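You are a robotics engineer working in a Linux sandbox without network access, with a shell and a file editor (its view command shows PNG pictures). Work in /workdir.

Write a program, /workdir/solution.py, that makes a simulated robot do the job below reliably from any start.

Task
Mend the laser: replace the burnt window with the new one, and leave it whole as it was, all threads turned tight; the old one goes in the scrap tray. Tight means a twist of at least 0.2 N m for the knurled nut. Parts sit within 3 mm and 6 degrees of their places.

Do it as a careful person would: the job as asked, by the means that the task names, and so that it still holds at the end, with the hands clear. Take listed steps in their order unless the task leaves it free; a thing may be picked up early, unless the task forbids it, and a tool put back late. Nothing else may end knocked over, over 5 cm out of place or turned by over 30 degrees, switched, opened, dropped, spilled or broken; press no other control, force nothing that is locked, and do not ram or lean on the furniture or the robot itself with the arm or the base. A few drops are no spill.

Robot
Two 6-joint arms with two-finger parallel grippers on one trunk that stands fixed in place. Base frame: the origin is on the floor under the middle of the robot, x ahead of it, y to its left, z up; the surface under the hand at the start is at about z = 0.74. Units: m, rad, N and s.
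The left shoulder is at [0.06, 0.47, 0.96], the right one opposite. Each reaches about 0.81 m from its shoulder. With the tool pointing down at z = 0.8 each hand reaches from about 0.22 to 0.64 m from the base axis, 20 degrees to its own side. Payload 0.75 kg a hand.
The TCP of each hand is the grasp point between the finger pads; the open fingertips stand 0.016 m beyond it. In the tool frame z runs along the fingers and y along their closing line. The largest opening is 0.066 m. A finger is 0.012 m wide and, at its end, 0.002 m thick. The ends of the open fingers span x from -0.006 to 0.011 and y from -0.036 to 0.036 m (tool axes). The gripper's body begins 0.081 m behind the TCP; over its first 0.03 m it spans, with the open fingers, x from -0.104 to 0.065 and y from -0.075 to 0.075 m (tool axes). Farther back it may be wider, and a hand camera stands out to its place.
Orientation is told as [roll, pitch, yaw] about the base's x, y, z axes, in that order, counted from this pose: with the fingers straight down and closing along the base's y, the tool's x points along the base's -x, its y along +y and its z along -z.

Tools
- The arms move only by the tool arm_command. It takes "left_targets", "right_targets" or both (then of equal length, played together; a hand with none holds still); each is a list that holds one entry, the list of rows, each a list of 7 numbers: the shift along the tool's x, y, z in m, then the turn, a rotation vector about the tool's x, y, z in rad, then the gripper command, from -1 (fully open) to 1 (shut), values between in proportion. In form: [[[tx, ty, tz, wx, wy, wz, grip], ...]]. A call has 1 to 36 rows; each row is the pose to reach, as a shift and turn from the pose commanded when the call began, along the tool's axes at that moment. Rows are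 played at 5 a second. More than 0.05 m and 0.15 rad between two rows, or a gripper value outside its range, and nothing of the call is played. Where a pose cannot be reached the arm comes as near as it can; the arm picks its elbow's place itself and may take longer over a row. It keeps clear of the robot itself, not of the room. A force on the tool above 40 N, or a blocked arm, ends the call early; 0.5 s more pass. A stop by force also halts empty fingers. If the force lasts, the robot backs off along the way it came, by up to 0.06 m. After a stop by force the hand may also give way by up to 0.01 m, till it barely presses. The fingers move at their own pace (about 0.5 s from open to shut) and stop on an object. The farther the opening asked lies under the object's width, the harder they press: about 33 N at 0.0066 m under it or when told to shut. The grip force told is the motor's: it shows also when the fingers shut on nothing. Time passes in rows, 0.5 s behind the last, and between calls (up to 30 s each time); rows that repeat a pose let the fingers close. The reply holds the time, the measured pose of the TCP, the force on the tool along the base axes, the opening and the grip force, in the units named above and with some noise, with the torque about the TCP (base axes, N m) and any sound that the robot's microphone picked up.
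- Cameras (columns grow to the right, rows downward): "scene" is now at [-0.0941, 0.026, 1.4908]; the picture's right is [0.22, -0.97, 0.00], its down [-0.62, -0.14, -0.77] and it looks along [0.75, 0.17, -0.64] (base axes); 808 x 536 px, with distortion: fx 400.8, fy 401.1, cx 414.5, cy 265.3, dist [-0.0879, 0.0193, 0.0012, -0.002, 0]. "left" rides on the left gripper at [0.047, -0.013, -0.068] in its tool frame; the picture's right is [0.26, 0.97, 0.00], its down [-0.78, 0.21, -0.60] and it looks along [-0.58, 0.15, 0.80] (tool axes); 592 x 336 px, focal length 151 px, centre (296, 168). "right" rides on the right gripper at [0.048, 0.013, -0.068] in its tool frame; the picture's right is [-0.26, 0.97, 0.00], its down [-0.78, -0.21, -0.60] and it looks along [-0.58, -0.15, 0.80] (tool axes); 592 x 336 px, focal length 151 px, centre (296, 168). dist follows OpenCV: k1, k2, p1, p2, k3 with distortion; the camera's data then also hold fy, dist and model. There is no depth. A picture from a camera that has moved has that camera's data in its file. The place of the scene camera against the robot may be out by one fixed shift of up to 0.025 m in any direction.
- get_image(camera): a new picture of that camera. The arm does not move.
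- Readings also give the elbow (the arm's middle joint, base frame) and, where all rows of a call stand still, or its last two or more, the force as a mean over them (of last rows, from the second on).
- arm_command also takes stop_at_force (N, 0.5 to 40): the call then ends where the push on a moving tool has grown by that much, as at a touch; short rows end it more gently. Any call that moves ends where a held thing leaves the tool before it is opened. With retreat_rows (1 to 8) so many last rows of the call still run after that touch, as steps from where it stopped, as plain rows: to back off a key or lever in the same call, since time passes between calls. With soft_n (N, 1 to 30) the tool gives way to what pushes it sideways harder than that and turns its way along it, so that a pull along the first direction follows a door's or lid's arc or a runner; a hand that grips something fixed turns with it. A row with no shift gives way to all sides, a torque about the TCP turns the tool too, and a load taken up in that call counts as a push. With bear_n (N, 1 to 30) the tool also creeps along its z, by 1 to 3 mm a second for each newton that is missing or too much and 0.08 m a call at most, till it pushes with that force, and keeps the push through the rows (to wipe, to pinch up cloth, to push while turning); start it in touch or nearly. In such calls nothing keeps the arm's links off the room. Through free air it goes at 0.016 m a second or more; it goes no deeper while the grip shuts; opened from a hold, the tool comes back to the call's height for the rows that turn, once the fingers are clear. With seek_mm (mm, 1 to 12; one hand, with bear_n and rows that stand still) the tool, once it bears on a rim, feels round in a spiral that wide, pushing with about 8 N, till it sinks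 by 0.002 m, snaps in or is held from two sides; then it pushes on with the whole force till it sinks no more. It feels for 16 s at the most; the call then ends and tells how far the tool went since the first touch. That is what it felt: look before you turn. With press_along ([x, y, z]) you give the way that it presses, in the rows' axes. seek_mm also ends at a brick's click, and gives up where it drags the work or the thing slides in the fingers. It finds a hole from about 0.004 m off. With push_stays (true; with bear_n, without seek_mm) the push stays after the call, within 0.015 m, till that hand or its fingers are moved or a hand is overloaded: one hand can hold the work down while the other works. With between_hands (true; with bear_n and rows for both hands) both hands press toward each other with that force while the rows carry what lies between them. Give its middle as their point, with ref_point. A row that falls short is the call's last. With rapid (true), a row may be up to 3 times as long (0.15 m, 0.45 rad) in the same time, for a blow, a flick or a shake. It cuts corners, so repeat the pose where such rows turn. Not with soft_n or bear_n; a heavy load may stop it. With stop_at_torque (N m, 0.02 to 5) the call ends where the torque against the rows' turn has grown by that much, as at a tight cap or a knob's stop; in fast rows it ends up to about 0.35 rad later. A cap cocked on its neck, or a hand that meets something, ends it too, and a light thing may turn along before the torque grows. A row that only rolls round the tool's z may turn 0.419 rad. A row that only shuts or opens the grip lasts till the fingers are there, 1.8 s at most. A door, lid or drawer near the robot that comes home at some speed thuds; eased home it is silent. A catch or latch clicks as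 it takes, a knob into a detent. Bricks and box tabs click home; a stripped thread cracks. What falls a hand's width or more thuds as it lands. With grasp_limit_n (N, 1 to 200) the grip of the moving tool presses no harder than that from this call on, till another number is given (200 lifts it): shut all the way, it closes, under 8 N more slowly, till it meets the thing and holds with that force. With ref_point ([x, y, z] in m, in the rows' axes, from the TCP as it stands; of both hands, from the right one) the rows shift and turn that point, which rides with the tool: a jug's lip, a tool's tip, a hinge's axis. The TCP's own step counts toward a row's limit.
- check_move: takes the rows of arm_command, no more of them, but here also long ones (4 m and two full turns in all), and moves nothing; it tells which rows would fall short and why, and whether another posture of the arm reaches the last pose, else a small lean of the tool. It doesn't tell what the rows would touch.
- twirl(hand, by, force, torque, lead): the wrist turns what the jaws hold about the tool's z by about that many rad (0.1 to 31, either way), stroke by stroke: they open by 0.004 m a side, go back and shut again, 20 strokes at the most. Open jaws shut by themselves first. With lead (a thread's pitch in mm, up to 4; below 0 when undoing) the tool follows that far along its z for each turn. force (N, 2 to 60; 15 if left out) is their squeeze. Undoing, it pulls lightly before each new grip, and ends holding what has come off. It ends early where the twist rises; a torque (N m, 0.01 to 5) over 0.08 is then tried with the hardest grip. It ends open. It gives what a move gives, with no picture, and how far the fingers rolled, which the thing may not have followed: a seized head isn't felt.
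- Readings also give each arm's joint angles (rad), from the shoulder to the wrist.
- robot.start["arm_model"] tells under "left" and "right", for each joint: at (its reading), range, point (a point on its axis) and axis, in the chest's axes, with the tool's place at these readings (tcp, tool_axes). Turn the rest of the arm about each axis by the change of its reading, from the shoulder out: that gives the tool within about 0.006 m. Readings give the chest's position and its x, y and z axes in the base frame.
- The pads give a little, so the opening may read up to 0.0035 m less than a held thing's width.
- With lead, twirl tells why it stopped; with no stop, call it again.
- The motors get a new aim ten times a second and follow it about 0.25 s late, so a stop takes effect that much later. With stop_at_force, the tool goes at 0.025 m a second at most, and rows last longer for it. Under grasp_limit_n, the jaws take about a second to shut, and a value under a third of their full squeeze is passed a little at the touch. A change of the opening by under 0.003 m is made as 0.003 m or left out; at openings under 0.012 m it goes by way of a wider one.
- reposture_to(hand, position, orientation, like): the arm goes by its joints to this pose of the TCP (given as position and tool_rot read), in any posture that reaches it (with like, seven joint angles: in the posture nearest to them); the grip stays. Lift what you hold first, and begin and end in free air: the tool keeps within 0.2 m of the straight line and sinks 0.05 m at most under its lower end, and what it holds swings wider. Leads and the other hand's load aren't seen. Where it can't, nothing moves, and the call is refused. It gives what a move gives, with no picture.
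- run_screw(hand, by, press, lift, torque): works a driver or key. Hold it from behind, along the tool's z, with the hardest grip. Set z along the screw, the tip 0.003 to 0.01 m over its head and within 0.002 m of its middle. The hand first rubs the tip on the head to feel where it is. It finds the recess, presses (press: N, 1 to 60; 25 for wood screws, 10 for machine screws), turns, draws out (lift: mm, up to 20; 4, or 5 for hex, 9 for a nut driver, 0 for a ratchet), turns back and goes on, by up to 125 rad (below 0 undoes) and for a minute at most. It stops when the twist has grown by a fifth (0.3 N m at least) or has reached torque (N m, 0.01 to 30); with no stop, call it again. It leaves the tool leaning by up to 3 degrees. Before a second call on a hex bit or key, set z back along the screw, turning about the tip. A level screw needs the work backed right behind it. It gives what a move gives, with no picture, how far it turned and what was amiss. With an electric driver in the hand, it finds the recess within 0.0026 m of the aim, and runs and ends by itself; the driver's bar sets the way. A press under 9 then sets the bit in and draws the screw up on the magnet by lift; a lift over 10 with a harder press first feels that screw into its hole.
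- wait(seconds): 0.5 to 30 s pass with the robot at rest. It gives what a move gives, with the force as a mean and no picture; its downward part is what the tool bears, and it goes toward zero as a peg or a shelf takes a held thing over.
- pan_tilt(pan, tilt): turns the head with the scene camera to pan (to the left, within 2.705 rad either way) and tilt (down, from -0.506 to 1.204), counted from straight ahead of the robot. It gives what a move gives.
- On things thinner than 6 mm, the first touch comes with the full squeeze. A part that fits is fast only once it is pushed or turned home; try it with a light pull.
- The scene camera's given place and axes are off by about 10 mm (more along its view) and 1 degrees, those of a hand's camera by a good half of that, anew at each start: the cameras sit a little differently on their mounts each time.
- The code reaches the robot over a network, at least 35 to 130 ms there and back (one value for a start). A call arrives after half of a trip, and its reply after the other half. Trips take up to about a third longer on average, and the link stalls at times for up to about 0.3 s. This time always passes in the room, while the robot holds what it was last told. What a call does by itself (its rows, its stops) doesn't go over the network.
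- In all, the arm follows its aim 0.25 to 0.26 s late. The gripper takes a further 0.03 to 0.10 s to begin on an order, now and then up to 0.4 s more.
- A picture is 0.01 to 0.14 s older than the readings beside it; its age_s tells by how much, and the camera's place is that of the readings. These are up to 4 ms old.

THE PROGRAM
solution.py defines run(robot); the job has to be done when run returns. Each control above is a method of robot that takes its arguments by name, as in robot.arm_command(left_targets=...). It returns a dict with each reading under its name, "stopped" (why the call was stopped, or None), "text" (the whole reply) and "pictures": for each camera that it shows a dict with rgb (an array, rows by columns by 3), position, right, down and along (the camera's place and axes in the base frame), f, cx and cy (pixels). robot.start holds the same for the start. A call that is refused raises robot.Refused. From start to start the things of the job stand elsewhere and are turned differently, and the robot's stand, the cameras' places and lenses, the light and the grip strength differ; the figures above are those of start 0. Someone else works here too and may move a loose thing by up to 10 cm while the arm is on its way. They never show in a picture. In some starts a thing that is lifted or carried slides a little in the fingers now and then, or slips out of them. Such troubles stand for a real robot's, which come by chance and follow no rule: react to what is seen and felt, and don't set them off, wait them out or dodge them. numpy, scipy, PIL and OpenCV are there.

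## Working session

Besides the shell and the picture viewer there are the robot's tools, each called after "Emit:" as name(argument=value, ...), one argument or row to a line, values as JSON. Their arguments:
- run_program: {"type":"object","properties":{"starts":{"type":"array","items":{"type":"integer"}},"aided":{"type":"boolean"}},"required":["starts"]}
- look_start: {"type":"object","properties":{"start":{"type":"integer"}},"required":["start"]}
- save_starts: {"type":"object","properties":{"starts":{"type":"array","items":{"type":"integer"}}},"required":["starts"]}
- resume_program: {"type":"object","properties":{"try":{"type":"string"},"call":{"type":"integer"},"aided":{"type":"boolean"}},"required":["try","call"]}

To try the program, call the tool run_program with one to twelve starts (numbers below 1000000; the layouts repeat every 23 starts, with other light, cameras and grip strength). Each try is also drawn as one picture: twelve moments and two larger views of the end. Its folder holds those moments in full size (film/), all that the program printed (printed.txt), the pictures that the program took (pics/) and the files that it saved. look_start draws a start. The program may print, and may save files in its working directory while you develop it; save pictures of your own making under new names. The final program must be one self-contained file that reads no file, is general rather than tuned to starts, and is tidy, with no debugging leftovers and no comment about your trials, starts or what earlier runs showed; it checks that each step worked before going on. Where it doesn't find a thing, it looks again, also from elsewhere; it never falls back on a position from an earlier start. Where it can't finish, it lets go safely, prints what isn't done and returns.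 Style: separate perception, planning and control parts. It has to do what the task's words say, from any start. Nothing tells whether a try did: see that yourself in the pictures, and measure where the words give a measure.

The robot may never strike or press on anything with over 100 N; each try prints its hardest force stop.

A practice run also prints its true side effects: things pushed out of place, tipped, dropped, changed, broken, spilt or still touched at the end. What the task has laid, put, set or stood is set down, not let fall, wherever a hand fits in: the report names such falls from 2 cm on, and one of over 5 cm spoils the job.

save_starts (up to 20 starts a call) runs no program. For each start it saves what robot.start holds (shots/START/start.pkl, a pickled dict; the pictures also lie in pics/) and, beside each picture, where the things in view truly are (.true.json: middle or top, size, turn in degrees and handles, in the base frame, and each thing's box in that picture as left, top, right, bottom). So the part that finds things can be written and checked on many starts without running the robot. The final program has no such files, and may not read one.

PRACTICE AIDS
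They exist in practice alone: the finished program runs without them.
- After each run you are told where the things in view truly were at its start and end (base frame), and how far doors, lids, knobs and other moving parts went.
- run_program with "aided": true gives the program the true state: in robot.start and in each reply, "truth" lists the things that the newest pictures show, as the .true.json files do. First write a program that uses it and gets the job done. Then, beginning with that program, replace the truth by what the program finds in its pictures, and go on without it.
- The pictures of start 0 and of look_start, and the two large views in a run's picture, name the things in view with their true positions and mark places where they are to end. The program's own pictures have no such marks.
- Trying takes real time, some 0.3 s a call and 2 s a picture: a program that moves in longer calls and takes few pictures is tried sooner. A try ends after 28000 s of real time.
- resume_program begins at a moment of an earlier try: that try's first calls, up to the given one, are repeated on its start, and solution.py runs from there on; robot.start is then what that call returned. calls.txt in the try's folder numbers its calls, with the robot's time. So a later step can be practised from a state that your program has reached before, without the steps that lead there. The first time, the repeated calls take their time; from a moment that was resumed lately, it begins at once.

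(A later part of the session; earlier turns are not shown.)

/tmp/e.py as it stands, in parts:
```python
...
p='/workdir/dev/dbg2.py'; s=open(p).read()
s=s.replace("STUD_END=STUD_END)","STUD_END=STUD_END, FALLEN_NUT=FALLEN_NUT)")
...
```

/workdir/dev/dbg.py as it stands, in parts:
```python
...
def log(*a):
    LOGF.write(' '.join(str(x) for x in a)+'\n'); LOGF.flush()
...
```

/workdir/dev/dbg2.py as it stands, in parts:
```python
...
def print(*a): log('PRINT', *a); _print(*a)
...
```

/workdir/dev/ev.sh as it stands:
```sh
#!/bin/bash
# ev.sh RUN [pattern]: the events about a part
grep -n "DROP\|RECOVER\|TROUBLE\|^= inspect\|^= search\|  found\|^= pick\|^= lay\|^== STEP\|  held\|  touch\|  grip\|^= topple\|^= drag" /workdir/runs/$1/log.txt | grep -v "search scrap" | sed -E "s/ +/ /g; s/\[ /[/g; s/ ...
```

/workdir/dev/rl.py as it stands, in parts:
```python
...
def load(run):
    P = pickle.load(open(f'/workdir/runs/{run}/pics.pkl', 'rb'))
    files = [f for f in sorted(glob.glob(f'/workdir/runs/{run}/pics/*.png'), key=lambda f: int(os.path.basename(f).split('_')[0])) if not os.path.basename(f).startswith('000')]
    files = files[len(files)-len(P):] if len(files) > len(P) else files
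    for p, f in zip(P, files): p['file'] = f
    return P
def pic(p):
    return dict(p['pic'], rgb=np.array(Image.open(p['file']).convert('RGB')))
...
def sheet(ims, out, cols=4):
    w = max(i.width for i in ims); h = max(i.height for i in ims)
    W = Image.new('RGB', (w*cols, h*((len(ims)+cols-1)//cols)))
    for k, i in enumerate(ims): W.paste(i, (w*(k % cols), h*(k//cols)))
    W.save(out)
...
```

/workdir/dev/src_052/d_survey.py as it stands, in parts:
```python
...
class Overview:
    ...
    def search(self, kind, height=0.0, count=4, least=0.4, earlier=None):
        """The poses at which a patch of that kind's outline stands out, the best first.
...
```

```bash
cd /workdir; grep -n "image" runs/052_start344/log.txt | sed -n 30,60p | tr '\n' ' '; ls runs/052_start344/pics | sed -n 1,200p | tr '\n' ' '; sed -n 463,482p runs/052_start344/log.txt | cut -c1-200
```

```text
419:#304 image left 428:#309 image left 435:#314 image left 447:#323 image left 458:#330 image left 464:#332 image scene 469:#337 image left 476:#341 image left 486:#346 image left 498:#354 image scene 501:#355 image scene 517:#359 image right 536:#364 image left 552:#368 image left 573:#374 image left 594:#380 image left 612:#381 image scene 617:#386 image scene 625:#390 image left 628:#391 image left 639:#398 image scene 642:#399 image scene 658:#403 image left 675:#407 image left 696:#413 image left 717:#419 image left 735:#420 image scene 740:#425 image scene 748:#429 image left 751:#430 image left 762:#437 image scene 000_left.json 000_left.png 000_right.json 000_right.png 000_scene.json 000_scene.png 010_scene.json 010_scene.png 015_right.json 015_right.png 021_right.json 021_right.png 023_right.json 023_right.png 029_left.json 029_left.png 048_left.json 048_left.png 055_left.json 055_left.png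 068_scene.json 068_scene.png 069_scene.json 069_scene.png 075_right.json 075_right.png 077_right.json 077_right.png 082_right.json 082_right.png 089_right.json 089_right.png 096_right.json 096_right.png 102_scene.json 102_scene.png 104_scene.json 104_scene.png 108_left.json 108_left.png 114_left.json 114_left.png 204_left.json 204_left.png 215_left.json 215_left.png 221_left.json 221_left.png 223_scene.json 223_scene.png 231_right.json 231_right.png 236_right.json 236_right.png 313_right.json 313_right.png 327_right.json 327_right.png 333_right.json 333_right.png 335_scene.json 335_scene.png 342_left.json 342_left.png 344_left.json 344_left.png 349_left.json 349_left.png 355_left.json 355_left.png 364_left.json 364_left.png 372_left.json 372_left.png 374_scene.json 374_scene.png 379_left.json 379_left.png 383_left.json 383_left.png 388_left.json 388_left.png 397_scene.json 397_scene.png 398_scene.json 398_scene.png 402_right.json 402_right.png 407_left.json 407_left.png 411_left.json 411_left.png 418_left.json 418_left.png 424_left.json 424_left.png 425_scene.json 425_scene.png 430_scene.json 430_scene.png 434_left.json 434_left.png 435_left.json 435_left.png 442_scene.json 442_scene.png 443_scene.json 443_scene.png 447_left.json 447_left.png 451_left.json 451_left.png 457_left.json 457_left.png 464_left.json 464_left.png 465_scene.json 465_scene.png 470_scene.json 470_scene.png 474_left.json 474_left.png 475_left.json 475_left.png 482_scene.json 482_scene.png 483_scene.json 483_scene.png 487_left.json 487_left.png 491_left.json 491_left.png 497_left.json 497_left.png 504_left.json 504_left.png 505_scene.json 505_scene.png 510_scene.json 510_scene.png 514_left.json 514_left.png 515_left.json 515_left.png 522_scene.json 522_scene.png 523_scene.json 523_scene.png 527_left.json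 527_left.png 531_left.json 531_left.png 537_left.json 537_left.png 544_left.json 544_left.png 545_scene.json 545_scene.png 550_scene.json 550_scene.png 554_left.json 554_left.png 555_left.json 555_left.png 562_scene.json 562_scene.png 563_scene.json 563_scene.png 567_left.json 567_left.png 571_left.json 571_left.png 577_left.json 577_left.png 583_left.json 583_left.png 584_scene.json 584_scene.png 589_scene.json 589_scene.png 593_left.json 593_left.png 594_left.json 594_left.png == STEP take off the air jet block t=586 real=665
#332 image scene
#333 t587 arm l 2r [0. 0. 0.] g-1.00  p[324.5 342.  793.6] r[-2.2 13.8 90.6] F[ 1.3 -2.2 -1.2] T[  7. -39.   2.] w65.7 gf0.1  
#334 t589 arm l 10r [  6.9  -5.1 -23.8] g-1.00  p[326.  342.4 816.9] r[-2.3 13.6 90.3] F[-3.1  0.  -3.3] T[  6. -36.   6.] w65.7 gf0.1  
#335 t592 arm l 12r [ 22.9  -4.7 -92.3] g-1.00  p[325.9 342.4 913. ] r[-2.5 13.9 90. ] F[-3.1  1.4 -2.9] T[-5. -7.  5.] w65.7 gf0.1  
#336 t598 arm l 25r [ 317.9 -107.    83.8] g-1.00  p[440.5  17.2 903.7] r[-1.2 11.8 90.4] F[-6.8  8.5 -2.6] T[-17.  -8.  11.] w65.7 gf0.1  
#337 image left
   fit 0.66 318 [-0.   0.   0.2] [ 0.  -0.1  0.2]
  sight True twist [-1.6  1.8 -1.1] offset [ 0.4 -1.   4.8]
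#338 t601 arm l 11r [-9.3  0.4 41. ] g-1.00  p[440.1  16.8 862.2] r[-1.3 12.2 90.2] F[-3.   3.6  0.1] T[13. -3. -6.] w65.7 gf0.1  
#339 t601 arm l 1r [ 1.7 -1.6 -4.9] g-1.00  p[440.7  16.1 866. ] r[-1.3 12.3 90.2] F[-9.7 10.3 -3.6] T[-24. -31.   4.] w65.7 gf0.1  
#340 t602 arm l 1r [ 0.1 -0.9 -1.1] g-1.00  p[442.1  15.3 871.7] r[-1.4 12.4 90.5] F[-12.5  13.7  -2.1] T[-31. -21.   4.] w65.7 gf0.0  
  settle True 2 [ 0.2  0.2 -2.4] [-0.4 -0.4 -0. ] st 0.568
#341 image left
   fit 0.59 281 [-0.1  0.1 -0.2] [-0.2  0.4 -0.6]
  sight True twist [-1.5  1.7 -0.9] offset [ 0.6 -1.5  5.4]
!! TROUBLE in lift_off: the air jet block is not on the laser
PRINT Could not yet take off the air jet block: the air jet block is not on the laser.
#342 t603 arm l 1r [0. 0. 0.] g-1.00  p[442.3  15.1 872.2] r[-1.5 12.4 90.5] F[-12.3  13.3  -2.2] T[-32. -21.   3.] w65.7 gf0.0  
-- RECOVER state08_342
```

```bash
cd /workdir; cat > /tmp/v.py <<'E'
exec(open('/workdir/dev/rl.py').read())
P={p['n']:p for p in load('052_start344')}
ims=[Image.fromarray(pic(P[n])['rgb']) for n in (355,359,364,368,374,380)]
ims[0]=ims[0].crop((200,150,600,450)).resize((592,444))
sheet(ims,'/tmp/a.png',2)
E
python /tmp/v.py; sed -n 498,611p runs/052_start344/log.txt | cut -c1-130 | grep -v "^#.* arm"
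```

```text
#354 image scene
   fit 0.68 150 [-0.2  2.7 -0.2] [-6.2  3.  -0.6]
= search scrap tray [446.1 282.  740. ] [ 0.   0.  -0.2] []
#355 image scene
   fit 0.88 157 [0.1 0.3 2. ] [-3.  -2.3 -0.5]
   fit 0.52 110 [-0.2  0.3  6.3] [-0.9 10.8  1.2]
   fit 0.58 159 [ 0.1 -1.5 -2.8] [ 6.  13.2 -0.2]
   fit 0.45 120 [-0.3 -0.1  1.3] [-2.1 -3.2 -1. ]
   fit 0.28 159 [-0.4 -2.8  0.3] [-0.9  3.7  1.1]
   fit 0.43 159 [0.2 2.2 0.4] [-1.9  2.  -0.9]
   fit 0.44 148 [-0.1 -1.7 -0.1] [-0.1 11.3 -0.1]
   fit 0.51 159 [0.7 0.3 0.6] [ 3.7  9.6 -0.9]
   fit 0.48 159 [-0.4 -2.7  0.3] [-0.5  0.9  1.6]
   fit 0.46 159 [-1.4 -0.6 -2.8] [ 3.1 -2.9 -0.9]
   fit 0.57 147 [0.3 2.  0.2] [ 7.8 15.   0.7]
   fit 0.54 159 [ 0.4  1.4 -2.3] [ 3.1 14.9 -1.4]
#359 image right
   fit 0.81 268 [0.3 0.4 0.5] [-0.6 -1.3  2.7]
  sight True twist [-0.7  3.   1.9] offset [  2.  -10.4  -2.4]
   fit 0.54 102 [-0.4  0.1  6.3] [  1.3 -12.9  -0.2]
   fit 0.28 80 [0.1 1.1 6.5] [-1.4 12.4 -0.4]
   fit 0.35 97 [ 0.1 -0.1  0.8] [ 2.3  0.6 -1. ]
   fit 0.47 107 [-0.6 -0.8  1.9] [-2.4  3.8 -1.2]
   fit 0.31 119 [0.1 0.2 0.5] [0.6 9.4 0.2]
   fit 0.22 83 [ 0.1 -0.1  6. ] [-17.3  -6.1   1.2]
   fit 0.53 110 [-0.  -0.2 -2.9] [3.4 3.2 2.5]
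   fit 0.23 91 [1.1 0.5 6. ] [ 15.3 -21.4  -7.7]
   fit 0.04 65 [-0.1 -0.  -1.7] [ 1.9  0.  -0.5]
   fit 0.27 108 [ 0.5 -0.1 -3.8] [ -2.7 -21.9   3.8]
   fit 0.18 72 [-0.5 -0.3 -4. ] [-12.4  11.7   0.7]
   fit 0.56 81 [-0.4 -1.8  2.1] [-0.2  4.5  0.2]
#364 image left
   fit 0.75 250 [-0.3  0.3 -0.4] [-1.3 -0.3  2.2]
  sight True twist [-1.4  1.5 -0.7] offset [ 2.1 -0.5  3.5]
   fit 0.78 158 [-1.   1.6  1.4] [ 0.6  2.1 -1.8]
   fit 0.54 110 [  0.1  -3.  -12.9] [10.1 -4.   0.3]
   fit 0.45 110 [-0.5  1.5  1.3] [-0.6 16.5 -2.5]
   fit 0.35 144 [0.  1.3 6.6] [ -2.  -10.1  -0.3]
   fit 0.56 67 [ -0.4  -4.  -13.1] [14.3  1.1  0.9]
   fit 0.34 145 [0.4 3.5 9. ] [-8.9  2.6 -2.4]
   fit 0.34 108 [-0.3 -3.8 -7.3] [ 6.2 15.5  0.4]
   fit 0.55 53 [ -0.4  -4.4 -12.9] [19.5  1.9  1.2]
   fit 0.10 50 [ 0.8  0.3 -1.3] [ 1.5 -2.4 -0.9]
   fit 0.24 135 [-0.1  3.9  8.8] [-18.8   1.4  -3.8]
#368 image left
   fit 0.70 193 [-0.  -0.  -0.3] [ 3.7 -1.   1.6]
  sight True twist [-1.4  1.5 -0.4] offset [-1.6  0.5  1.9]
   fit 0.53 91 [-0.5  3.9 -2.9] [-2.1 18.  -6.2]
   fit 0.41 107 [ 0.4 -2.1 -1.5] [-0.5 12.8 -7.5]
   fit 0.42 100 [-0.9 20.4 -3.4] [ -1.8  16.9 -10.6]
   fit 0.38 121 [ -4.8 -18.4  -0.4] [ -1.   15.5 -12.7]
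   fit 0.49 145 [ -1.3 -28.   -1.2] [-11.   18.1   2.1]
   fit 0.66 138 [ 1.6  2.3 -8.6] [7.1 2.7 0.4]
   fit 0.50 92 [ 7.6  2.8 -7.1] [-11.  -14.3   1.4]
   fit 0.55 63 [  4.2  -5.8 -10.1] [-17.7   4.    0.1]
   fit 0.59 84 [  3.6  -5.6 -10.1] [-18.9   4.5   0.1]
   fit 0.44 85 [-5.3  5.6 -3.8] [ -1.4  23.6 -15.1]
   fit 0.32 141 [-2.7  2.1  1.4] [ -0.   13.2 -11. ]
   fit 0.41 70 [ 0.2 13.4 -5.9] [10.2 31.  -2. ]
   fit 0.42 145 [-11.5   4.2  -1.5] [ 1.1 21.9 -0.8]
#374 image left
   fit 0.71 264 [ 0.2  0.1 -0.2] [ 0.2  0.8 -0. ]
  sight True twist [-1.5  1.4 -0.2] offset [-1.8 -0.3  1.9]
   fit 0.41 113 [ 2.1  0.8 -6.1] [-4.3  8.9 -0.5]
   fit 0.41 144 [ -1.1 -14.   -7.1] [-5.   8.8 -5.3]
   fit 0.45 127 [ 2.9  6.9 -6.4] [-4.1  8.3 -5.9]
   fit 0.57 148 [-0.6 35.  -9.6] [ 8.4 11.3  2.9]
   fit 0.36 136 [ 3.3 21.8 -5.6] [-3.7  8.  -9.9]
   fit 0.39 159 [  2.6 -14.8   1.3] [ 5.5 12.5  2.5]
   fit 0.65 148 [ 0.2 -9.7  1.3] [-10.5  29.5   0.6]
   fit 0.68 160 [ 6.7 -2.9  1.7] [17.   6.4  3.5]
   fit 0.55 124 [ 2.2 -3.   1.6] [16.2 -7.   3.1]
   fit 0.48 114 [-5.7  3.1 -6.9] [ -2.2  30.1 -10. ]
   fit 0.34 129 [ 3.3 -0.5 -6.7] [-4.2 11.3 -7.4]
   fit 0.28 129 [0.4 1.  2. ] [-10.   13.2   0.1]
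   fit 0.53 131 [-9.4 -8.5  1. ] [ 1.2 32.   9.1]
#380 image left
   fit 0.75 55 [-0.   0.1 -0. ] [ 1.1 -0.9  0.7]
  sight True twist [-1.5  1.3 -0.2] offset [-2.9  0.6  1.2]
   fit 0.54 114 [-1.1  7.1 -2.7] [-1.8 33.2 -6.2]
   fit 0.49 122 [-1.9  0.5 -2.5] [ -2.4  33.3 -12.4]
   fit 0.46 114 [-2.8 24.7 -2.9] [ -2.2  21.1 -12.4]
   fit 0.45 123 [ -2.8 -19.2  -1.9] [ -2.2  33.3 -17.4]
   fit 0.31 141 [ 6.2  4.2 -5.3] [-1.1 14.3  0.7]
   fit 0.65 152 [1.3 0.2 1.9] [13.2 -2.8  1.4]
   fit 0.54 159 [ 2.7 13.7  2.4] [  2.4  -1.9 -14.4]
   fit 0.69 102 [ 0.4 -7.3  1.6] [-11.1  -3.9  -0.2]
   fit 0.77 138 [ 0.2 -7.2  1.6] [-12.4  -4.    0.5]
   fit 0.45 108 [-8.2  7.1 -2.3] [ -2.4  20.6 -18.2]
   fit 0.38 137 [ 1.8  6.9 -2.4] [ -1.7  22.3 -14.3]
   fit 0.34 142 [ 4.2  7.1 -2.7] [ 2.6 25.2  0.8]
   fit 0.35 159 [-4.6  6.2 -2.1] [ 2.  25.3 -1.5]
= inspect [312.  36. 740.] [  0.   0. -40.] -> 0.77 [367.3  89.  763.5] [112.8 -38.5  99.4] []
= search air jet block [367.3  89.  763.5] [112.8 -38.5  99.4] []
```

View /tmp/a.png

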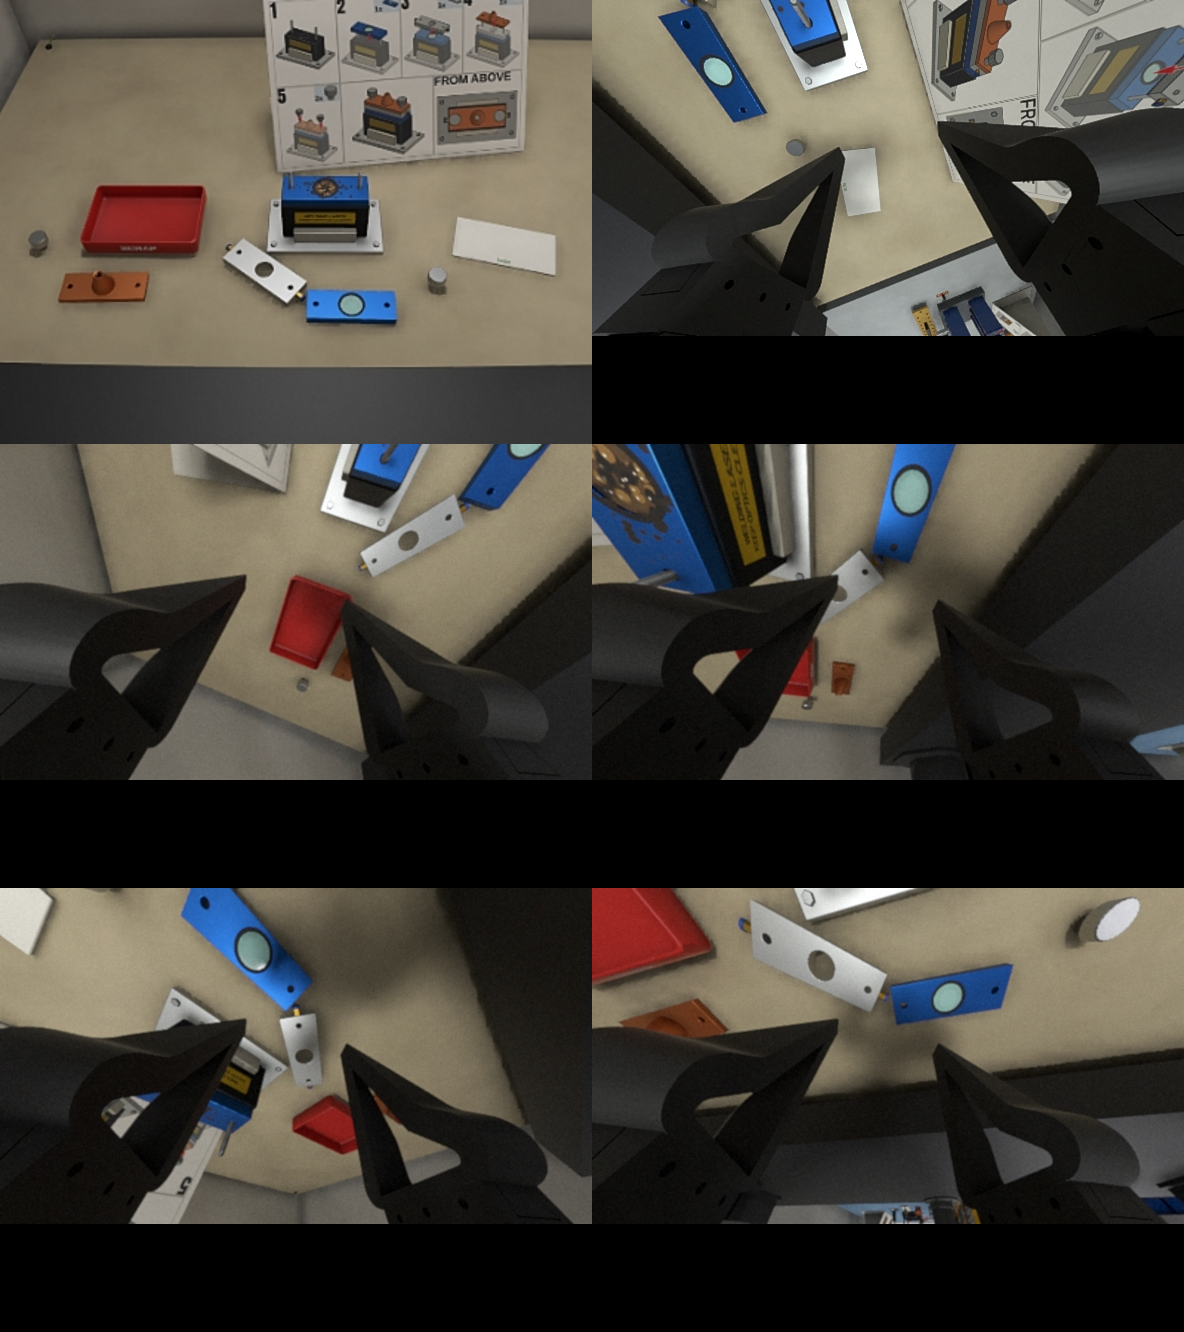

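```bash
cd /workdir; cat > /tmp/v.py <<'E'
exec(open('/workdir/dev/rl.py').read())
P={p['n']:p for p in load('052_start344')}
print([ (n,p['cam']) for n,p in P.items() if 285<n<345])
ims=[Image.fromarray(pic(P[n])['rgb']) for n in P if 285<n<340]
ims=[i.crop((200,150,600,450)).resize((448,336)) if i.width>700 else i for i in ims]
sheet(ims,'/tmp/a.png',2)
E
python /tmp/v.py; sed -n 406,461p runs/052_start344/log.txt | cut -c1-200
```

```text
[(287, 'right'), (293, 'right'), (295, 'scene'), (302, 'left'), (304, 'left'), (309, 'left'), (314, 'left'), (323, 'left'), (330, 'left'), (332, 'scene'), (337, 'left'), (341, 'left')]
== STEP take off the nozzle t=519 real=576
#295 image scene
#296 t521 arm r 10r [ -0.1   1.5 -25.2] g-0.22  p[ 337.4 -136.8  840.3] r[  3.2   0.  -92.4] F[-4.5 -6.3 -1.9] T[ 28. -18.  -4.] w40.3 gf0.1  
#297 t524 arm r 12r [ -1.1   7.5 -98.8] g-0.22  p[ 338.7 -137.6  939.4] r[  3.5   0.  -92.4] F[-3.2 -4.  -3.2] T[4. 0. 0.] w40.3 gf0.0  
#298 t529 arm r 20r [-273.5  -33.9 -113.7] g-0.22  p[ 287.7 -408.8 1054.8] r[ 0.8 -4.4 -2.4] F[1.7 2.1 1.2] T[ 13. -38.  -4.] w40.3 gf0.1  
#299 t530 arm l 2r [0. 0. 0.] g-1.00  p[ 291.   420.4 1051.8] r[ 1.5 -3.2  1.3] F[-1.4 -1.  -0.5] T[  5. -10.   3.] w66.0 gf0.2  
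#300 t535 arm l 22r [-112.  -333.7   95.1] g-1.00  p[414.8  95.3 952.7] r[-4.6  8.2 73.3] F[-10.1  11.8  -2.5] T[13. -2. -3.] w66.0 gf0.1  
#301 t537 arm l 10r [ 63.1 -47.3  26.9] g-1.00  p[444.7  16.7 930.5] r[-2.3 12.  90.5] F[-11.1  13.2  -5. ] T[-18. -30.   0.] w66.0 gf0.1  
#302 image left
   fit 0.76 346 [ 0.1  0.8 -0.1] [-1.3  0.3 -3.1]
  sight True twist [-1.8  1.8 -1. ] offset [ 0.  -0.6  5.1]
#303 t541 arm l 12r [-12.8   2.9  53.2] g-1.00  p[443.   15.1 878.9] r[-1.7 12.4 90.3] F[ 2.4 -3.7  2.1] T[22.  9. -8.] w66.0 gf0.1  
  settle True 0 [-0.3 -0.   3. ] [-0.2 -0.1  0. ] st 0.570
#304 image left
   fit 0.78 324 [-0.2 -0.  -0.1] [-0.3  0.5 -0. ]
  sight True twist [-1.6  1.8 -0.9] offset [ 0.4 -1.1  5.1]
#305 t543 arm l 8r [-4.3  1.6 19.7] g-1.00  p[442.2  15.8 861.3] r[-2.1 13.  90.3] F[ 6.3 -6.5  3.5] T[36. 18. -6.] w66.0 gf0.1  
#306 t544 arm l 1r [-0.3 -0.5  0.2] g-1.00  p[442.2  15.8 861.2] r[-2.2 13.  89.9] F[-8.6  8.7  0.7] T[-5.  2.  0.] w66.0 gf0.0  
#307 t545 arm l 1r [ 0.  -0.   0.4] g-1.00  p[443.1  15.5 860.4] r[-2.4 13.1 90.3] F[ 5.4 -7.2  4.1] T[28. 20. -6.] w66.0 gf0.1  
  settle True 2 [-0.8  0.1 -0.5] [ 0.4  0.5 -0.3] st 0.563
#308 t546 arm l 2r [0. 0. 0.] g1.00  p[442.9  15.2 859.1] r[-2.4 13.2 90.3] F[ 11.9 -12.7   8.1] T[ 30.  56. -24.] w44.0 gf33.3  
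  grip 44.0 [-0.6  0.4  0.8] 4
#309 image left
   fit 0.73 152 [-0.2  0.5 -0.5] [-0.4 -0.4  0.1]
  held [443.1   6.7 847.9] [-0.2 -0.  -0.5] in [ 3.   0.4 17.6] []
#310 t548 arm l 7r [  8.1  -2.9 -21.6] g1.00  p[442.9  16.4 867.1] r[-2.1 12.6 90.5] F[-6.6  7.6 -8.2] T[-24. -16.   6.] w44.0 gf32.9  
#311 t550 arm l 7r [  3.1  -0.4 -10.5] g1.00  p[443.   15.2 880. ] r[-1.8 12.3 90.5] F[-12.8  14.2  -9. ] T[-22. -26.   5.] w44.0 gf32.9  
#312 t552 arm l 7r [ 1.3 -0.7 -9.6] g1.00  p[441.8  15.8 884. ] r[-1.3 11.9 90.6] F[-11.1  10.3 -10.7] T[-22. -29.   5.] w44.0 gf33.6  
#313 t554 arm l 7r [  2.4  -1.1 -10.9] g1.00  p[443.1  16.2 895.9] r[-1.3 11.5 90.8] F[-8.   9.4 -9.3] T[-25. -24.   1.] w44.0 gf32.8  
#314 image left
   fit 0.73 152 [ 0.   0.1 -0.1] [-0.  0.  0.]
  held [443.    8.2 884.5] [ 1.6  1.1 -0.4] in [ 3.   0.4 17.6] []
= lift_off left done in 16
#315 t555 arm l 1r [ 2.4  0.4 -6.6] g1.00  p[442.3  15.6 905.4] r[-1.1 11.5 90.4] F[-12.9  13.3  -9.4] T[ -6. -32.   3.] w44.0 gf33.3  
#316 t557 arm l 9r [-70.5  65.3 -23.5] g1.00  p[380.5  84.2 917.5] r[16.8 -9.  91.4] F[ 6.9 -7.7 -4. ] T[-20. -39.   4.] w44.0 gf33.6  
#317 t560 arm l 10r [-20.9  27.4 -51.2] g1.00  p[367.7  96.5 967.6] r[ 17.8 -10.2  91. ] F[ 9.5 -9.1 -6.3] T[ 4.  2. -2.] w44.0 gf32.6  
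#318 t562 arm l 6r [  6.4 -18.3  56.2] g1.00  p[366.6  99.3 915.1] r[ 18.1 -10.2  90.5] F[ 13.3 -13.6  -1.6] T[24. 30.  1.] w43.7 gf32.6  ['heard: thud']
#319 t564 arm l 10r [-20.9  28.7 -50.2] g1.00  p[356.5 111.  970.3] r[ 18.2 -10.5  90.9] F[ 8.1 -8.8 -4.3] T[ 4. -1. -2.] w43.7 gf33.5  
#320 t566 arm l 6r [  6.3 -15.9  60.4] g1.00  p[352.1 116.2 910.6] r[ 18.2 -10.5  90.8] F[ 12.2 -12.8  -3.7] T[26. 25. -2.] w43.7 gf33.4  
#321 t571 arm l 23r [-208.9    2.6   42.8] g1.00  p[333.7 327.8 914.7] r[-4.5 13.8 89.6] F[ 5.3 -3.8 -1.3] T[ 21.  34. -15.] w43.7 gf33.0  
#322 t574 arm l 13r [-30.2   9.2 124.9] g1.00  p[335.3 325.8 786.1] r[-3.5 13.5 90.1] F[ 6.3 -2.3 -4.9] T[  7.  30. -12.] w43.7 gf33.7  
#323 image left
   fit 0.77 152 [0.9 0.3 0.2] [ 0.  -0.4 -1.1]
  held [335.8 316.9 773.8] [ 0.4 -0.7 -0.3] in [ 3.1  0.3 18.8] []
#324 t576 arm l 5r [-7.3  3.1 20.1] g1.00  p[334.3 327.4 763.8] r[-3.5 13.9 90.1] F[ 4.9 -1.7 -5.9] T[ 0. 23. -6.] w43.7 gf32.6  
#325 t577 arm l 1r [-0.6  2.3  0.3] g1.00  p[334.8 327.8 764.1] r[-3.6 14.3 89.8] F[ 3.9 -3.8 -6.3] T[ 18. -34.   3.] w43.7 gf33.0  
#326 t578 arm l 1r [-0.1  1.9  0.5] g1.00  p[331.2 329.  762.5] r[-3.  13.9 90.4] F[ 6.5 -1.3 -7.2] T[-5. 38. -4.] w43.7 gf33.1  
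  settle True 2 [-1.5  0.1 -0.2] [ 0.   0.2 -0.4] st 0.276
#327 t580 arm l 11r [-2.  -3.8 11.9] g1.00  p[330.5 327.  755.8] r[-3.2 14.5 89.6] F[-11.7   4.3  10.9] T[ 23.  41. -15.] w43.7 gf33.2  
  touch 3.5 1
#328 t582 arm l 2r [0. 0. 0.] g-0.80  p[334.8 327.1 756.5] r[-3.8 14.4 90. ] F[-6.   3.7  6.6] T[-8. 39. -5.] w60.1 gf0.6  
#329 t584 arm l 12r [ -5.4   9.  -42.5] g-0.80  p[324.8 342.3 793.6] r[-2.3 13.6 90.7] F[ 5.9 -2.2 -1.1] T[ 5. -8. -4.] w59.8 gf0.0  
#330 image left
   fit 0.90 156 [-0.2  1.7 -0. ] [-1.3  0.4  3. ]
  found [329.5 318.1 743. ] [-0.2  1.7 -0.5] []
= lay left done in 16
```

View /tmp/a.png

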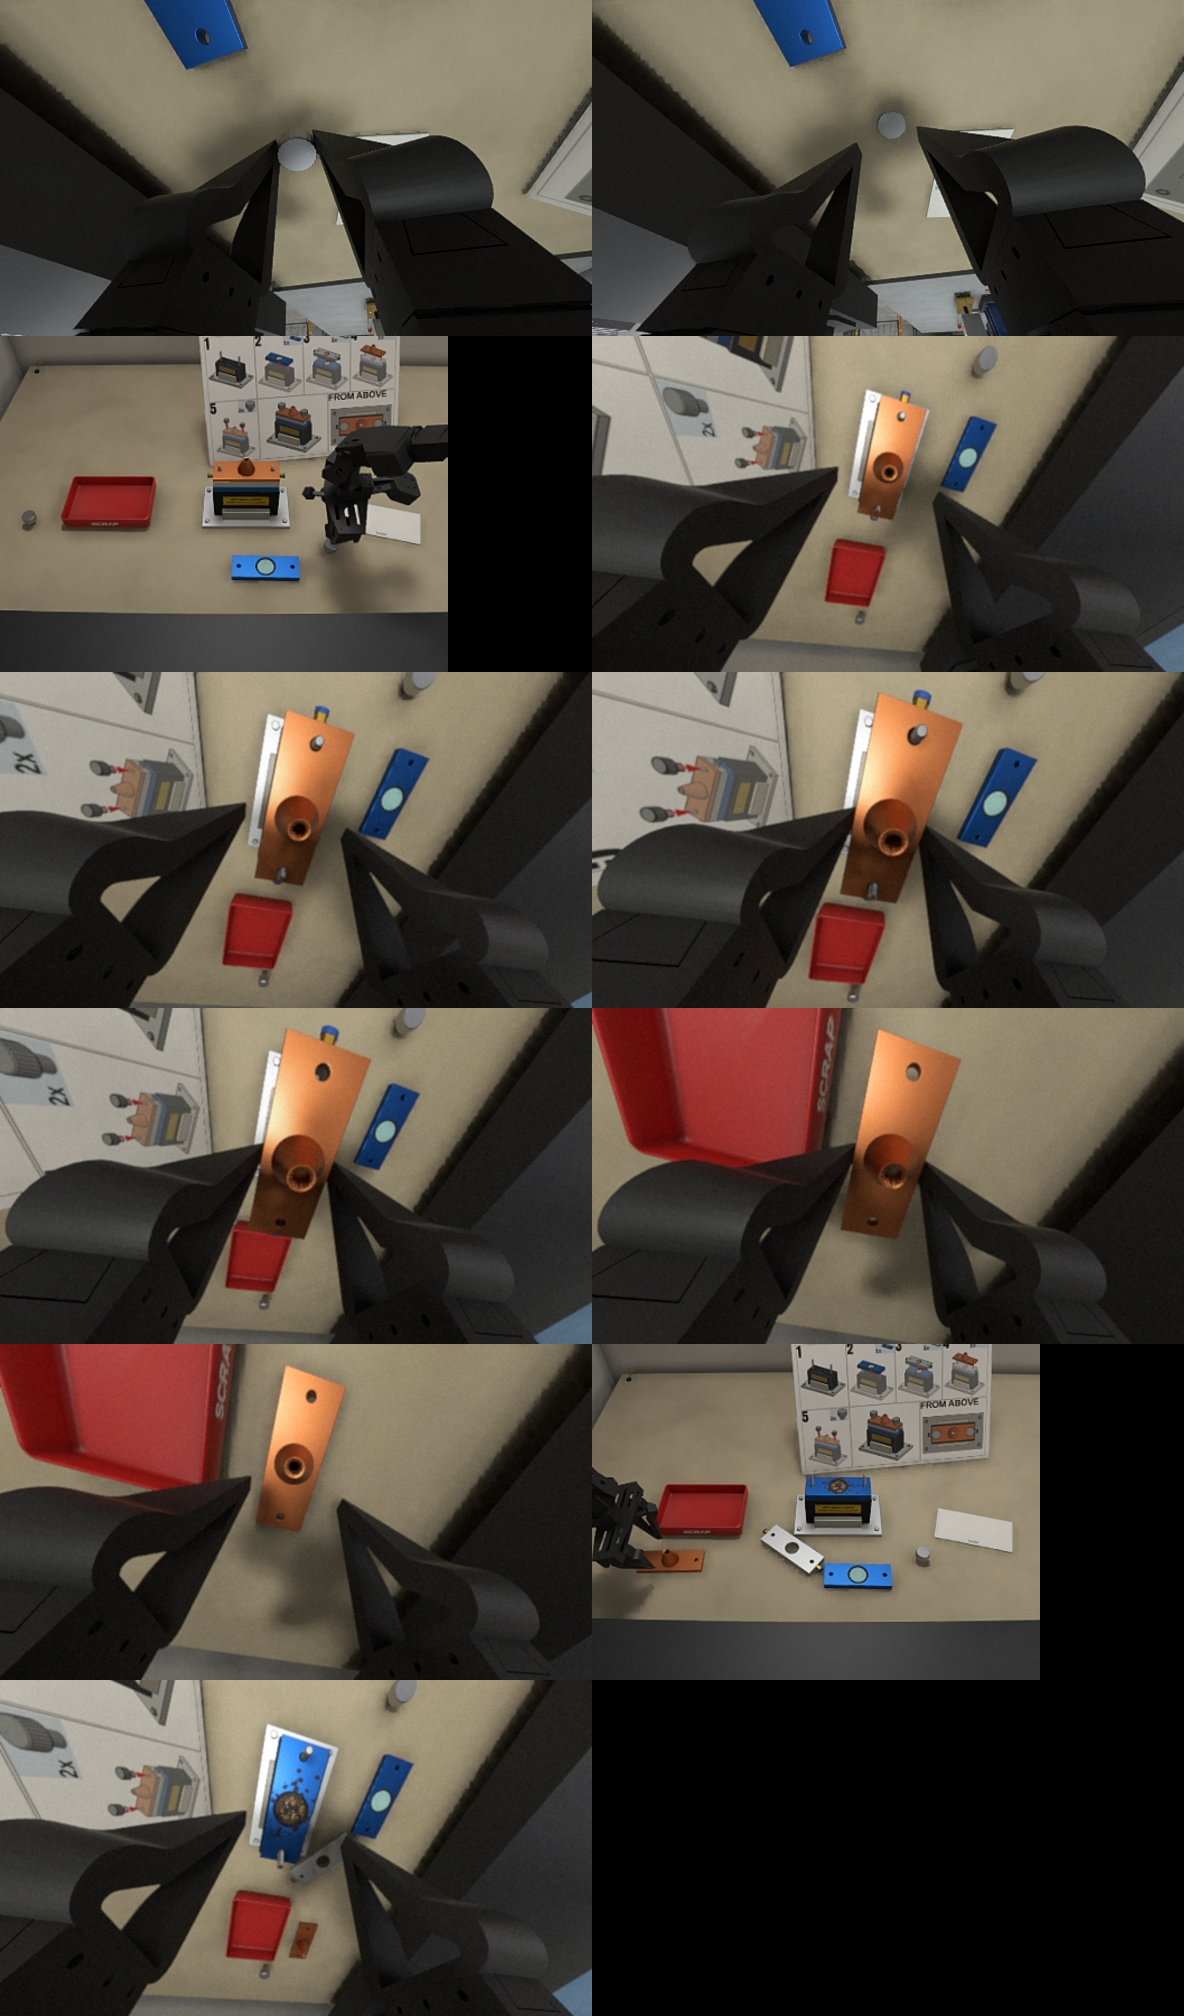

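```bash
cd /workdir; cat > /tmp/s.py <<'E'
import re,glob,numpy as np
rows=[]
for f in sorted(glob.glob('/workdir/runs/0[45]*/log.txt')):
    L=open(f).read().split('\n')
    for i,l in enumerate(L):
        if l.startswith('== STEP take off the nozzle'):
            j=next((k for k in range(i+1,len(L)) if L[k].startswith('== STEP')),len(L))
            seg=L[i:j]
            g=[s for s in seg if s.startswith('  grip')][:1]
            h=[s for s in seg if s.startswith('  held')]
            if not g or len(h)<2: continue
            zs=[float(re.search(r'in \[(.*?)\]',s).group(1).split()[2]) for s in h]
            xs=[float(re.search(r'in \[(.*?)\]',s).group(1).split()[0]) for s in h]
            ev=[('thud' if 'thud' in s else '')+('LEFT' if 'left the tool' in s else '') for s in seg]
            rows.append((zs[0]+0.25*-(xs[0]-3),f.split('/')[-2],g[0][7:30],zs[:3],''.join(ev)))
for r in sorted(rows): print(f'{r[0]:.1f}',*r[1:])
E
python /tmp/s.py | awk '{print}' | sed -E 's/ +/ /g' | head -90
```

```text
16.3 042_start237 43.8 [ 0.1 -0.4 2.3] 5 [16.4, 16.4] 
16.9 042_start232 43.7 [ 0.1 -1.3 1.2] 3 [17.2, 17.2, 17.5] 
17.4 047_start312 43.8 [ 0. -0.5 0.6] 8 [17.7, 17.7, 17.7] 
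17.5 042_start230 43.7 [ 0.2 -1.9 0.9] 3 [18.0, 17.8, 18.2] 
17.5 046_start299 43.7 [ 0.3 -0.3 0.7] 3 [17.6, 17.6, 21.3] 
17.5 052_start340 43.8 [-0. 0.2 0.8] 2 [17.5, 17.4, 17.5] 
17.6 042_start249 43.7 [-0.2 -0.1 0.7] 5 [17.7, 17.7, 17.6] 
17.6 052_start344 44.0 [-0.6 0.4 0.8] 4 [17.6, 17.6, 18.8] thud
17.6 045_start234 43.9 [ 0.2 -0.8 0.4] 3 [17.8, 17.9, 17.8] 
17.7 045_start274 43.8 [-0.2 -0.5 0.1] 9 [17.8, 17.8, 18.1] 
17.7 048_start324 43.7 [-0.3 -0.3 1. ] 2 [17.8, 17.8, 18.1] 
17.7 042_start234 43.9 [ 0.5 -0.7 0.5] 4 [18.0, 18.0, 18.1] 
17.7 042_start240 43.7 [ 0.3 -0.7 0.1] 7 [17.8, 17.8, 18.0] 
17.7 052_start335 43.7 [ 0.5 -0.7 0.6] 3 [18.0, 17.9, 17.8] 
17.8 048_start330 43.9 [ 0.4 -0.3 0.6] 4 [17.9, 18.1, 18.1] 
17.8 045_start270 43.6 [-0.2 -0.2 0.7] 3 [17.9, 17.9, 17.9] 
17.8 045_start237 43.8 [-0.4 -0. 0.3] 3 [17.8, 17.9, 18.0] LEFT
17.8 047_start317 43.6 [-0.8 0.2 0.4] 2 [17.8, 17.8, 22.1] 
17.9 047_start318 43.8 [ 0.4 -0.4 1. ] 6 [18.0, 17.9, 18.3] 
17.9 047_start313 43.8 [ 1. -0.1 0.6] 2 [18.0, 18.0, 17.9] 
17.9 041_start132 43.8 [ 0.5 -0.9 0.5] 4 [18.1, 17.9, 18.1] 
18.0 047_start311 43.8 [ 0. -0.4 0.3] 3 [18.1, 18.1, 18.1] 
18.0 046_start309 43.8 [ 0.7 -0.3 0.7] 8 [18.1, 18.0] 
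18.0 052_start337 43.7 [0.4 0.2 0. ] 5 [18.0, 18.0, 18.1] 
18.0 041_start123 43.8 [-0.6 0.7 0.4] 2 [17.9, 17.8, 18.0] 
18.0 042_start250 44.0 [-0.3 0.9 0.5] 2 [17.8, 17.8, 17.9] 
18.1 052_start346 43.8 [ 0.4 -0.4 0.4] 5 [18.2, 18.2, 18.2] 
18.1 045_start132 43.8 [ 0.5 -0.6 0. ] 4 [18.3, 18.4, 22.6] 
18.1 041_start124 43.8 [-0.5 -0.5 0.4] 2 [18.2, 18.1, 18.1] 
18.1 042_start239 43.9 [-0.4 0. -0.7] 4 [18.2, 18.2, 18.4] 
18.2 052_start339 43.8 [ 0.1 -0.2 0. ] 3 [18.3, 18.3, 18.5] 
18.3 045_start118 43.7 [ 0.3 -0.2 0.2] 4 [18.3, 18.1, 18.4] 
18.4 046_start308 43.8 [ 0.1 -0.1 0.2] 4 [18.5, 18.4, 18.7] 
18.4 048_start327 43.9 [-0.1 0.9 -0.1] 4 [18.2, 18.3, 18.4] 
18.5 042_start243 43.9 [0.1 0.5 0.3] 2 [18.4, 18.4, 18.5] 
18.5 052_start341 43.8 [ 0.3 -0.3 -0.3] 6 [18.5, 18.4, 18.8] 
18.6 046_start300 43.8 [ 0.4 -0.3 -0.1] 3 [18.7, 18.7, 18.9] 
18.7 041_start121 43.7 [-0.5 -0.1 -0.3] 2 [18.7, 18.8, 18.9] 
18.7 047_start319 43.8 [-0.2 0.2 -0.3] 3 [18.6, 18.7, 18.8] 
18.7 052_start342 43.8 [-0.1 0.2 -0.4] 2 [18.6, 18.5, 18.5] 
18.8 042_start252 43.8 [ 0.2 0.6 -0.3] 5 [18.6, 18.5, 21.0] 
18.8 046_start305 43.9 [-0.2 0.2 -0.1] 3 [18.7, 18.4, 18.8] 
18.8 048_start325 43.8 [ 0.2 -0.3 0.9] 5 [18.9, 19.0, 18.9] 
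18.8 045_start273 43.7 [-0.2 -0.1 -0.5] 2 [18.7, 18.6, 18.6] 
18.8 052_start345 43.7 [-0.5 -0.6 -0.6] 5 [18.9, 18.8, 19.1] 
18.8 046_start307 43.7 [ 0.2 -0.2 -0.6] 2 [18.7, 18.8, 18.9] 
18.9 042_start246 43.9 [-0.3 1.1 -0.3] 6 [18.5, 18.5, 18.7] 
19.0 047_start320 43.7 [ 0.2 0.7 -0.4] 5 [18.9, 19.0, 19.1] 
19.0 045_start123 44.0 [-0. 0.8 -0.9] 3 [18.8, 18.8, 19.0] 
19.0 048_start328 43.9 [-0.1 0. -0.6] 2 [19.1, 19.0, 19.2] 
19.0 052_start338 43.8 [-0.2 0.1 -0.3] 4 [18.9, 18.9, 19.1] 
19.1 045_start255 43.8 [-0.1 -0.8 -0.8] 5 [19.1, 19.0, 19.3] 
19.1 052_start343 43.8 [-0.8 0.1 -0.8] 4 [19.0, 18.9, 15.3] thudLEFT
19.1 045_start252 43.8 [ 0.2 -0.4 -1.4] 4 [19.0, 18.9, 19.1] 
19.2 048_start329 43.7 [-0.3 0.2 -0.8] 4 [19.1, 19.1, 19.2] 
19.2 041_start118 43.7 [-0.4 -1. -0.7] 4 [19.4, 19.4, 23.0] 
19.2 045_start249 43.7 [-0.3 -0.1 -0.8] 6 [19.2, 19.1, 19.1] 
19.3 042_start242 43.8 [-0.9 0.3 -1. ] 3 [19.2, 19.2, 19.4] 
19.4 041_start129 43.9 [-0.3 0.1 -0.6] 2 [19.3, 19.3, 22.1] 
19.4 046_start306 43.7 [-0.3 -0.3 -0.7] 2 [19.3, 19.4] 
19.4 046_start302 43.8 [-0.3 0.5 -0.3] 2 [19.3, 19.2, 19.3] 
19.5 045_start243 43.9 [ 0.2 -0.4 -0.6] 5 [19.5, 19.5, 19.5] 
19.6 052_start336 43.9 [-0.4 -0. -1.2] 5 [19.5, 19.5, 19.5] 
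19.6 048_start333 43.6 [-0.8 0.5 -1.2] 8 [19.4, 19.4, 19.5] 
```

```bash
cd /workdir; W=150 dev/ev.sh 052_start343 | awk 'f||/take off the nozzle/{f=1;print}' | grep -v "  grip\|  touch" | head -120
```

```text
336:== STEP take off the nozzle t=459 real=540
357: grip 43.8 [-0.8 0.1 -0.8] 4
360: held [494.3 112. 848. ] [-0. -0.2 0.3] in [2.6 -0. 19. ] []
366: held [493.9 113.4 874.5] [0.5 0.1 0.8] in [2.6 -0. 18.9] []
372:!! TROUBLE in lay: it slipped out of the fingers
375:-- RECOVER state09_267
403:= inspect [360. 279. 740.] [0. 0. 45.] -> 0.93 [357.5 282.7 762.3] [128.6 52.4 -75.4] []
404:= search nozzle [357.5 282.7 762.3] [128.6 52.4 -75.4] []
527:= inspect [363. 354. 740.] [0. 0. 0.] -> 0.71 [380.1 358.1 740.9] [-0.2 0.9 -0. ] []
528:= search left nut [380.1 358.1 740.9] [-0.2 0.9 -0. ] []
636:= inspect [363. 354. 740.] [0. 0. 0.] -> 0.66 [379.5 357.5 742.2] [0.1 0.6 -0.1] []
637:= search right nut [379.5 357.5 742.2] [0.1 0.6 -0.1] []
645: found [356.5 283. 762.1] [128.4 52.3 -75.6] []
650: found [356.8 283.5 762.6] [128.3 52.7 -75.6] []
655:= topple left done in 11
661:= search nozzle [379.5 304.2 740. ] [0. 0. 43.] []
667: found [379.8 303.3 739.5] [-0. 0.1 44. ] []
675: found [379.8 303.9 739.4] [-0.4 0.3 44.2] []
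682: grip 43.9 [1.5 -0.5 0.1] 5
686: held [381.9 302.5 761.4] [-0.5 -0.1 44.4] in [-6.4 -0.1 15.3] []
687:= pick left done in 13
694: held [381.8 157.9 773.3] [-4.7 -0.5 -0.2] in [-6.2 -0.1 16.5] []
699: touch 0.7 2
704: found [383.6 158.8 740.5] [0.3 0. -0.1] []
705:= lay left done in 11
707:== STEP take off the air jet block t=704 real=826
725: grip 43.4 [-0.3 0.3 -0.3] 3
728: held [493.8 111.6 832.9] [0.4 -0.1 0.4] in [2.4 -0. 20.7] []
736: held [493.8 111.8 884.1] [-0.2 -0.2 0.3] in [2.4 -0.2 20.7] []
745: held [300.9 166.9 774. ] [-0.4 -0.7 -0.4] in [2.5 -0.1 20.7] []
750: touch -0.5 2
755: found [303.7 169.4 739.1] [0.4 -0.5 0.5] []
756:= lay left done in 12
758:== STEP put the burnt window into the scrap tray t=760 real=893
776: grip 43.4 [0.3 0.2 -0.5] 3
779: held [493.2 111.5 819.9] [0.5 0.1 0.3] in [2.4 -0.1 21.5] []
788: held [493.6 112. 881.9] [-0.3 -0. 0.7] in [2.3 -0.1 21.6] []
797: held [502.8 383.4 798.1] [0.2 -0.8 0.9] in [0.9 -0.1 26.6] []
799: found [498.7 382. 734.3] [-0.1 -0.2 0.5] []
803: held [500.4 379.7 774.6] [-0. -0.2 0.3] in [1. -0.1 26.5] []
808: touch -0.6 2
813: found [501.1 381. 743.6] [-0.1 -0.5 0.5] []
814:= lay left done in 8
815:= lay_in_tray left done in 14
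817:== STEP put on the new window t=822 real=972
825: found [333.7 1.3 743.8] [0.1 -0.2 -32.4] []
830: found [333.9 1.1 744.1] [0.3 -0.5 -32.2] []
835: grip 43.3 [-0.4 0.2 -0.7] 3
839: held [334.8 0.7 763.2] [0.9 -0.4 -32.7] in [3.3 -0.1 20.7] []
840:= pick left done in 13
847: held [457.6 109.3 901.3] [-0.7 -0.6 0. ] in [3.3 -0. 20.8] []
852: held [457.8 110.3 889.1] [-0.4 -0.2 -0. ] in [3.3 -0.1 20.8] []
860: held [474.7 111.2 881. ] [-0.4 -0. 0.1] in [3.3 -0.1 20.8] []
871: held [492.3 112.3 872.5] [0.3 0.5 0.2] in [3.3 -0.1 20.8] []
884: held [493.4 111.3 859.9] [-0.1 -0.2 0.4] in [3.3 -0.1 20.8] []
891: held [493.2 112.1 825.9] [0.1 0.2 0.2] in [3.3 -0.1 20.8] []
894: touch 0.6 2
905:== STEP put on the air jet block t=897 real=1063
913: found [303.6 169.6 739. ] [0.4 -0.8 0.5] []
919: found [303.8 169.5 739.1] [0.8 -1.1 0.5] []
923: grip 43.6 [-0. 0.3 -0.2] 2
927: held [304.7 168.7 761.3] [0.7 -1.4 0.6] in [3.1 0. 19.7] []
928:= pick left done in 12
935: held [459.1 110.1 897.1] [-0.6 0.2 -0.3] in [3. -0. 19.6] []
940: held [458.7 111.7 885.4] [-0.4 -0.3 0.1] in [3.1 -0. 19.6] []
948: held [476. 112.4 876.2] [0.2 0.3 -0.3] in [3.1 0. 19.7] []
957: held [493.7 111.5 875.3] [-0.4 -0.1 0.3] in [3. -0. 19.6] []
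970: held [493.7 111.2 858.7] [-0.3 -0.6 0.3] in [3. -0. 19.6] []
975: held [492.5 112.6 838.1] [0.4 0.3 0.1] in [3. -0. 19.6] []
978: touch 1.1 2
989:== STEP put on the nozzle t=962 real=1151
1000: found [383. 156.6 740.5] [0.3 0. -0.2] []
1005: found [383.2 156.3 740.5] [0.3 -0.2 -0.2] []
1009: grip 43.8 [0.2 0.1 0.9] 2
1013: held [384.1 156.6 761.2] [0.3 -0.5 -0.1] in [3.1 -0.1 17.6] []
1014:= pick left done in 13
1019:!! TROUBLE in put_on: it slipped out of the fingers
1022:-- RECOVER state04_527
1044:= search nozzle [380.7 241.7 740. ] [0. 0. 7.1] []
1050:= search burnt window [501.9 385.3 740. ] [0. 0. -0.3] []
1056:!! TROUBLE in _find: the nozzle is not where it was
1059:-- RECOVER state04_544
1070:= search nozzle [380.8 241.6 740. ] [0. 0. 6.6] []
1076:= search burnt window [502. 385.4 740. ] [0. 0. -0.9] []
1082:!! TROUBLE in _find: the nozzle is not where it was
1085:-- RECOVER state04_558
1096:= search nozzle [380.2 241.5 740. ] [0. 0. 8.] []
1102:= search burnt window [502.1 385.3 740. ] [0. 0. -0.5] []
1108:!! TROUBLE in _find: the nozzle is not where it was
1111:-- RECOVER state04_572
1122:= search nozzle [380.3 241.7 740. ] [0. 0. 7.9] []
1128:= search burnt window [502. 385.4 740. ] [0. 0. -0.7] []
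1134:!! TROUBLE in _find: the nozzle is not where it was
1137:-- RECOVER state04_586
1148:= search nozzle [380.7 241.6 740. ] [0. 0. 7.3] []
1154:= search burnt window [502.2 385.4 740. ] [0. 0. 0.] []
1164:!! TROUBLE in _find: the nozzle is not where it was
```

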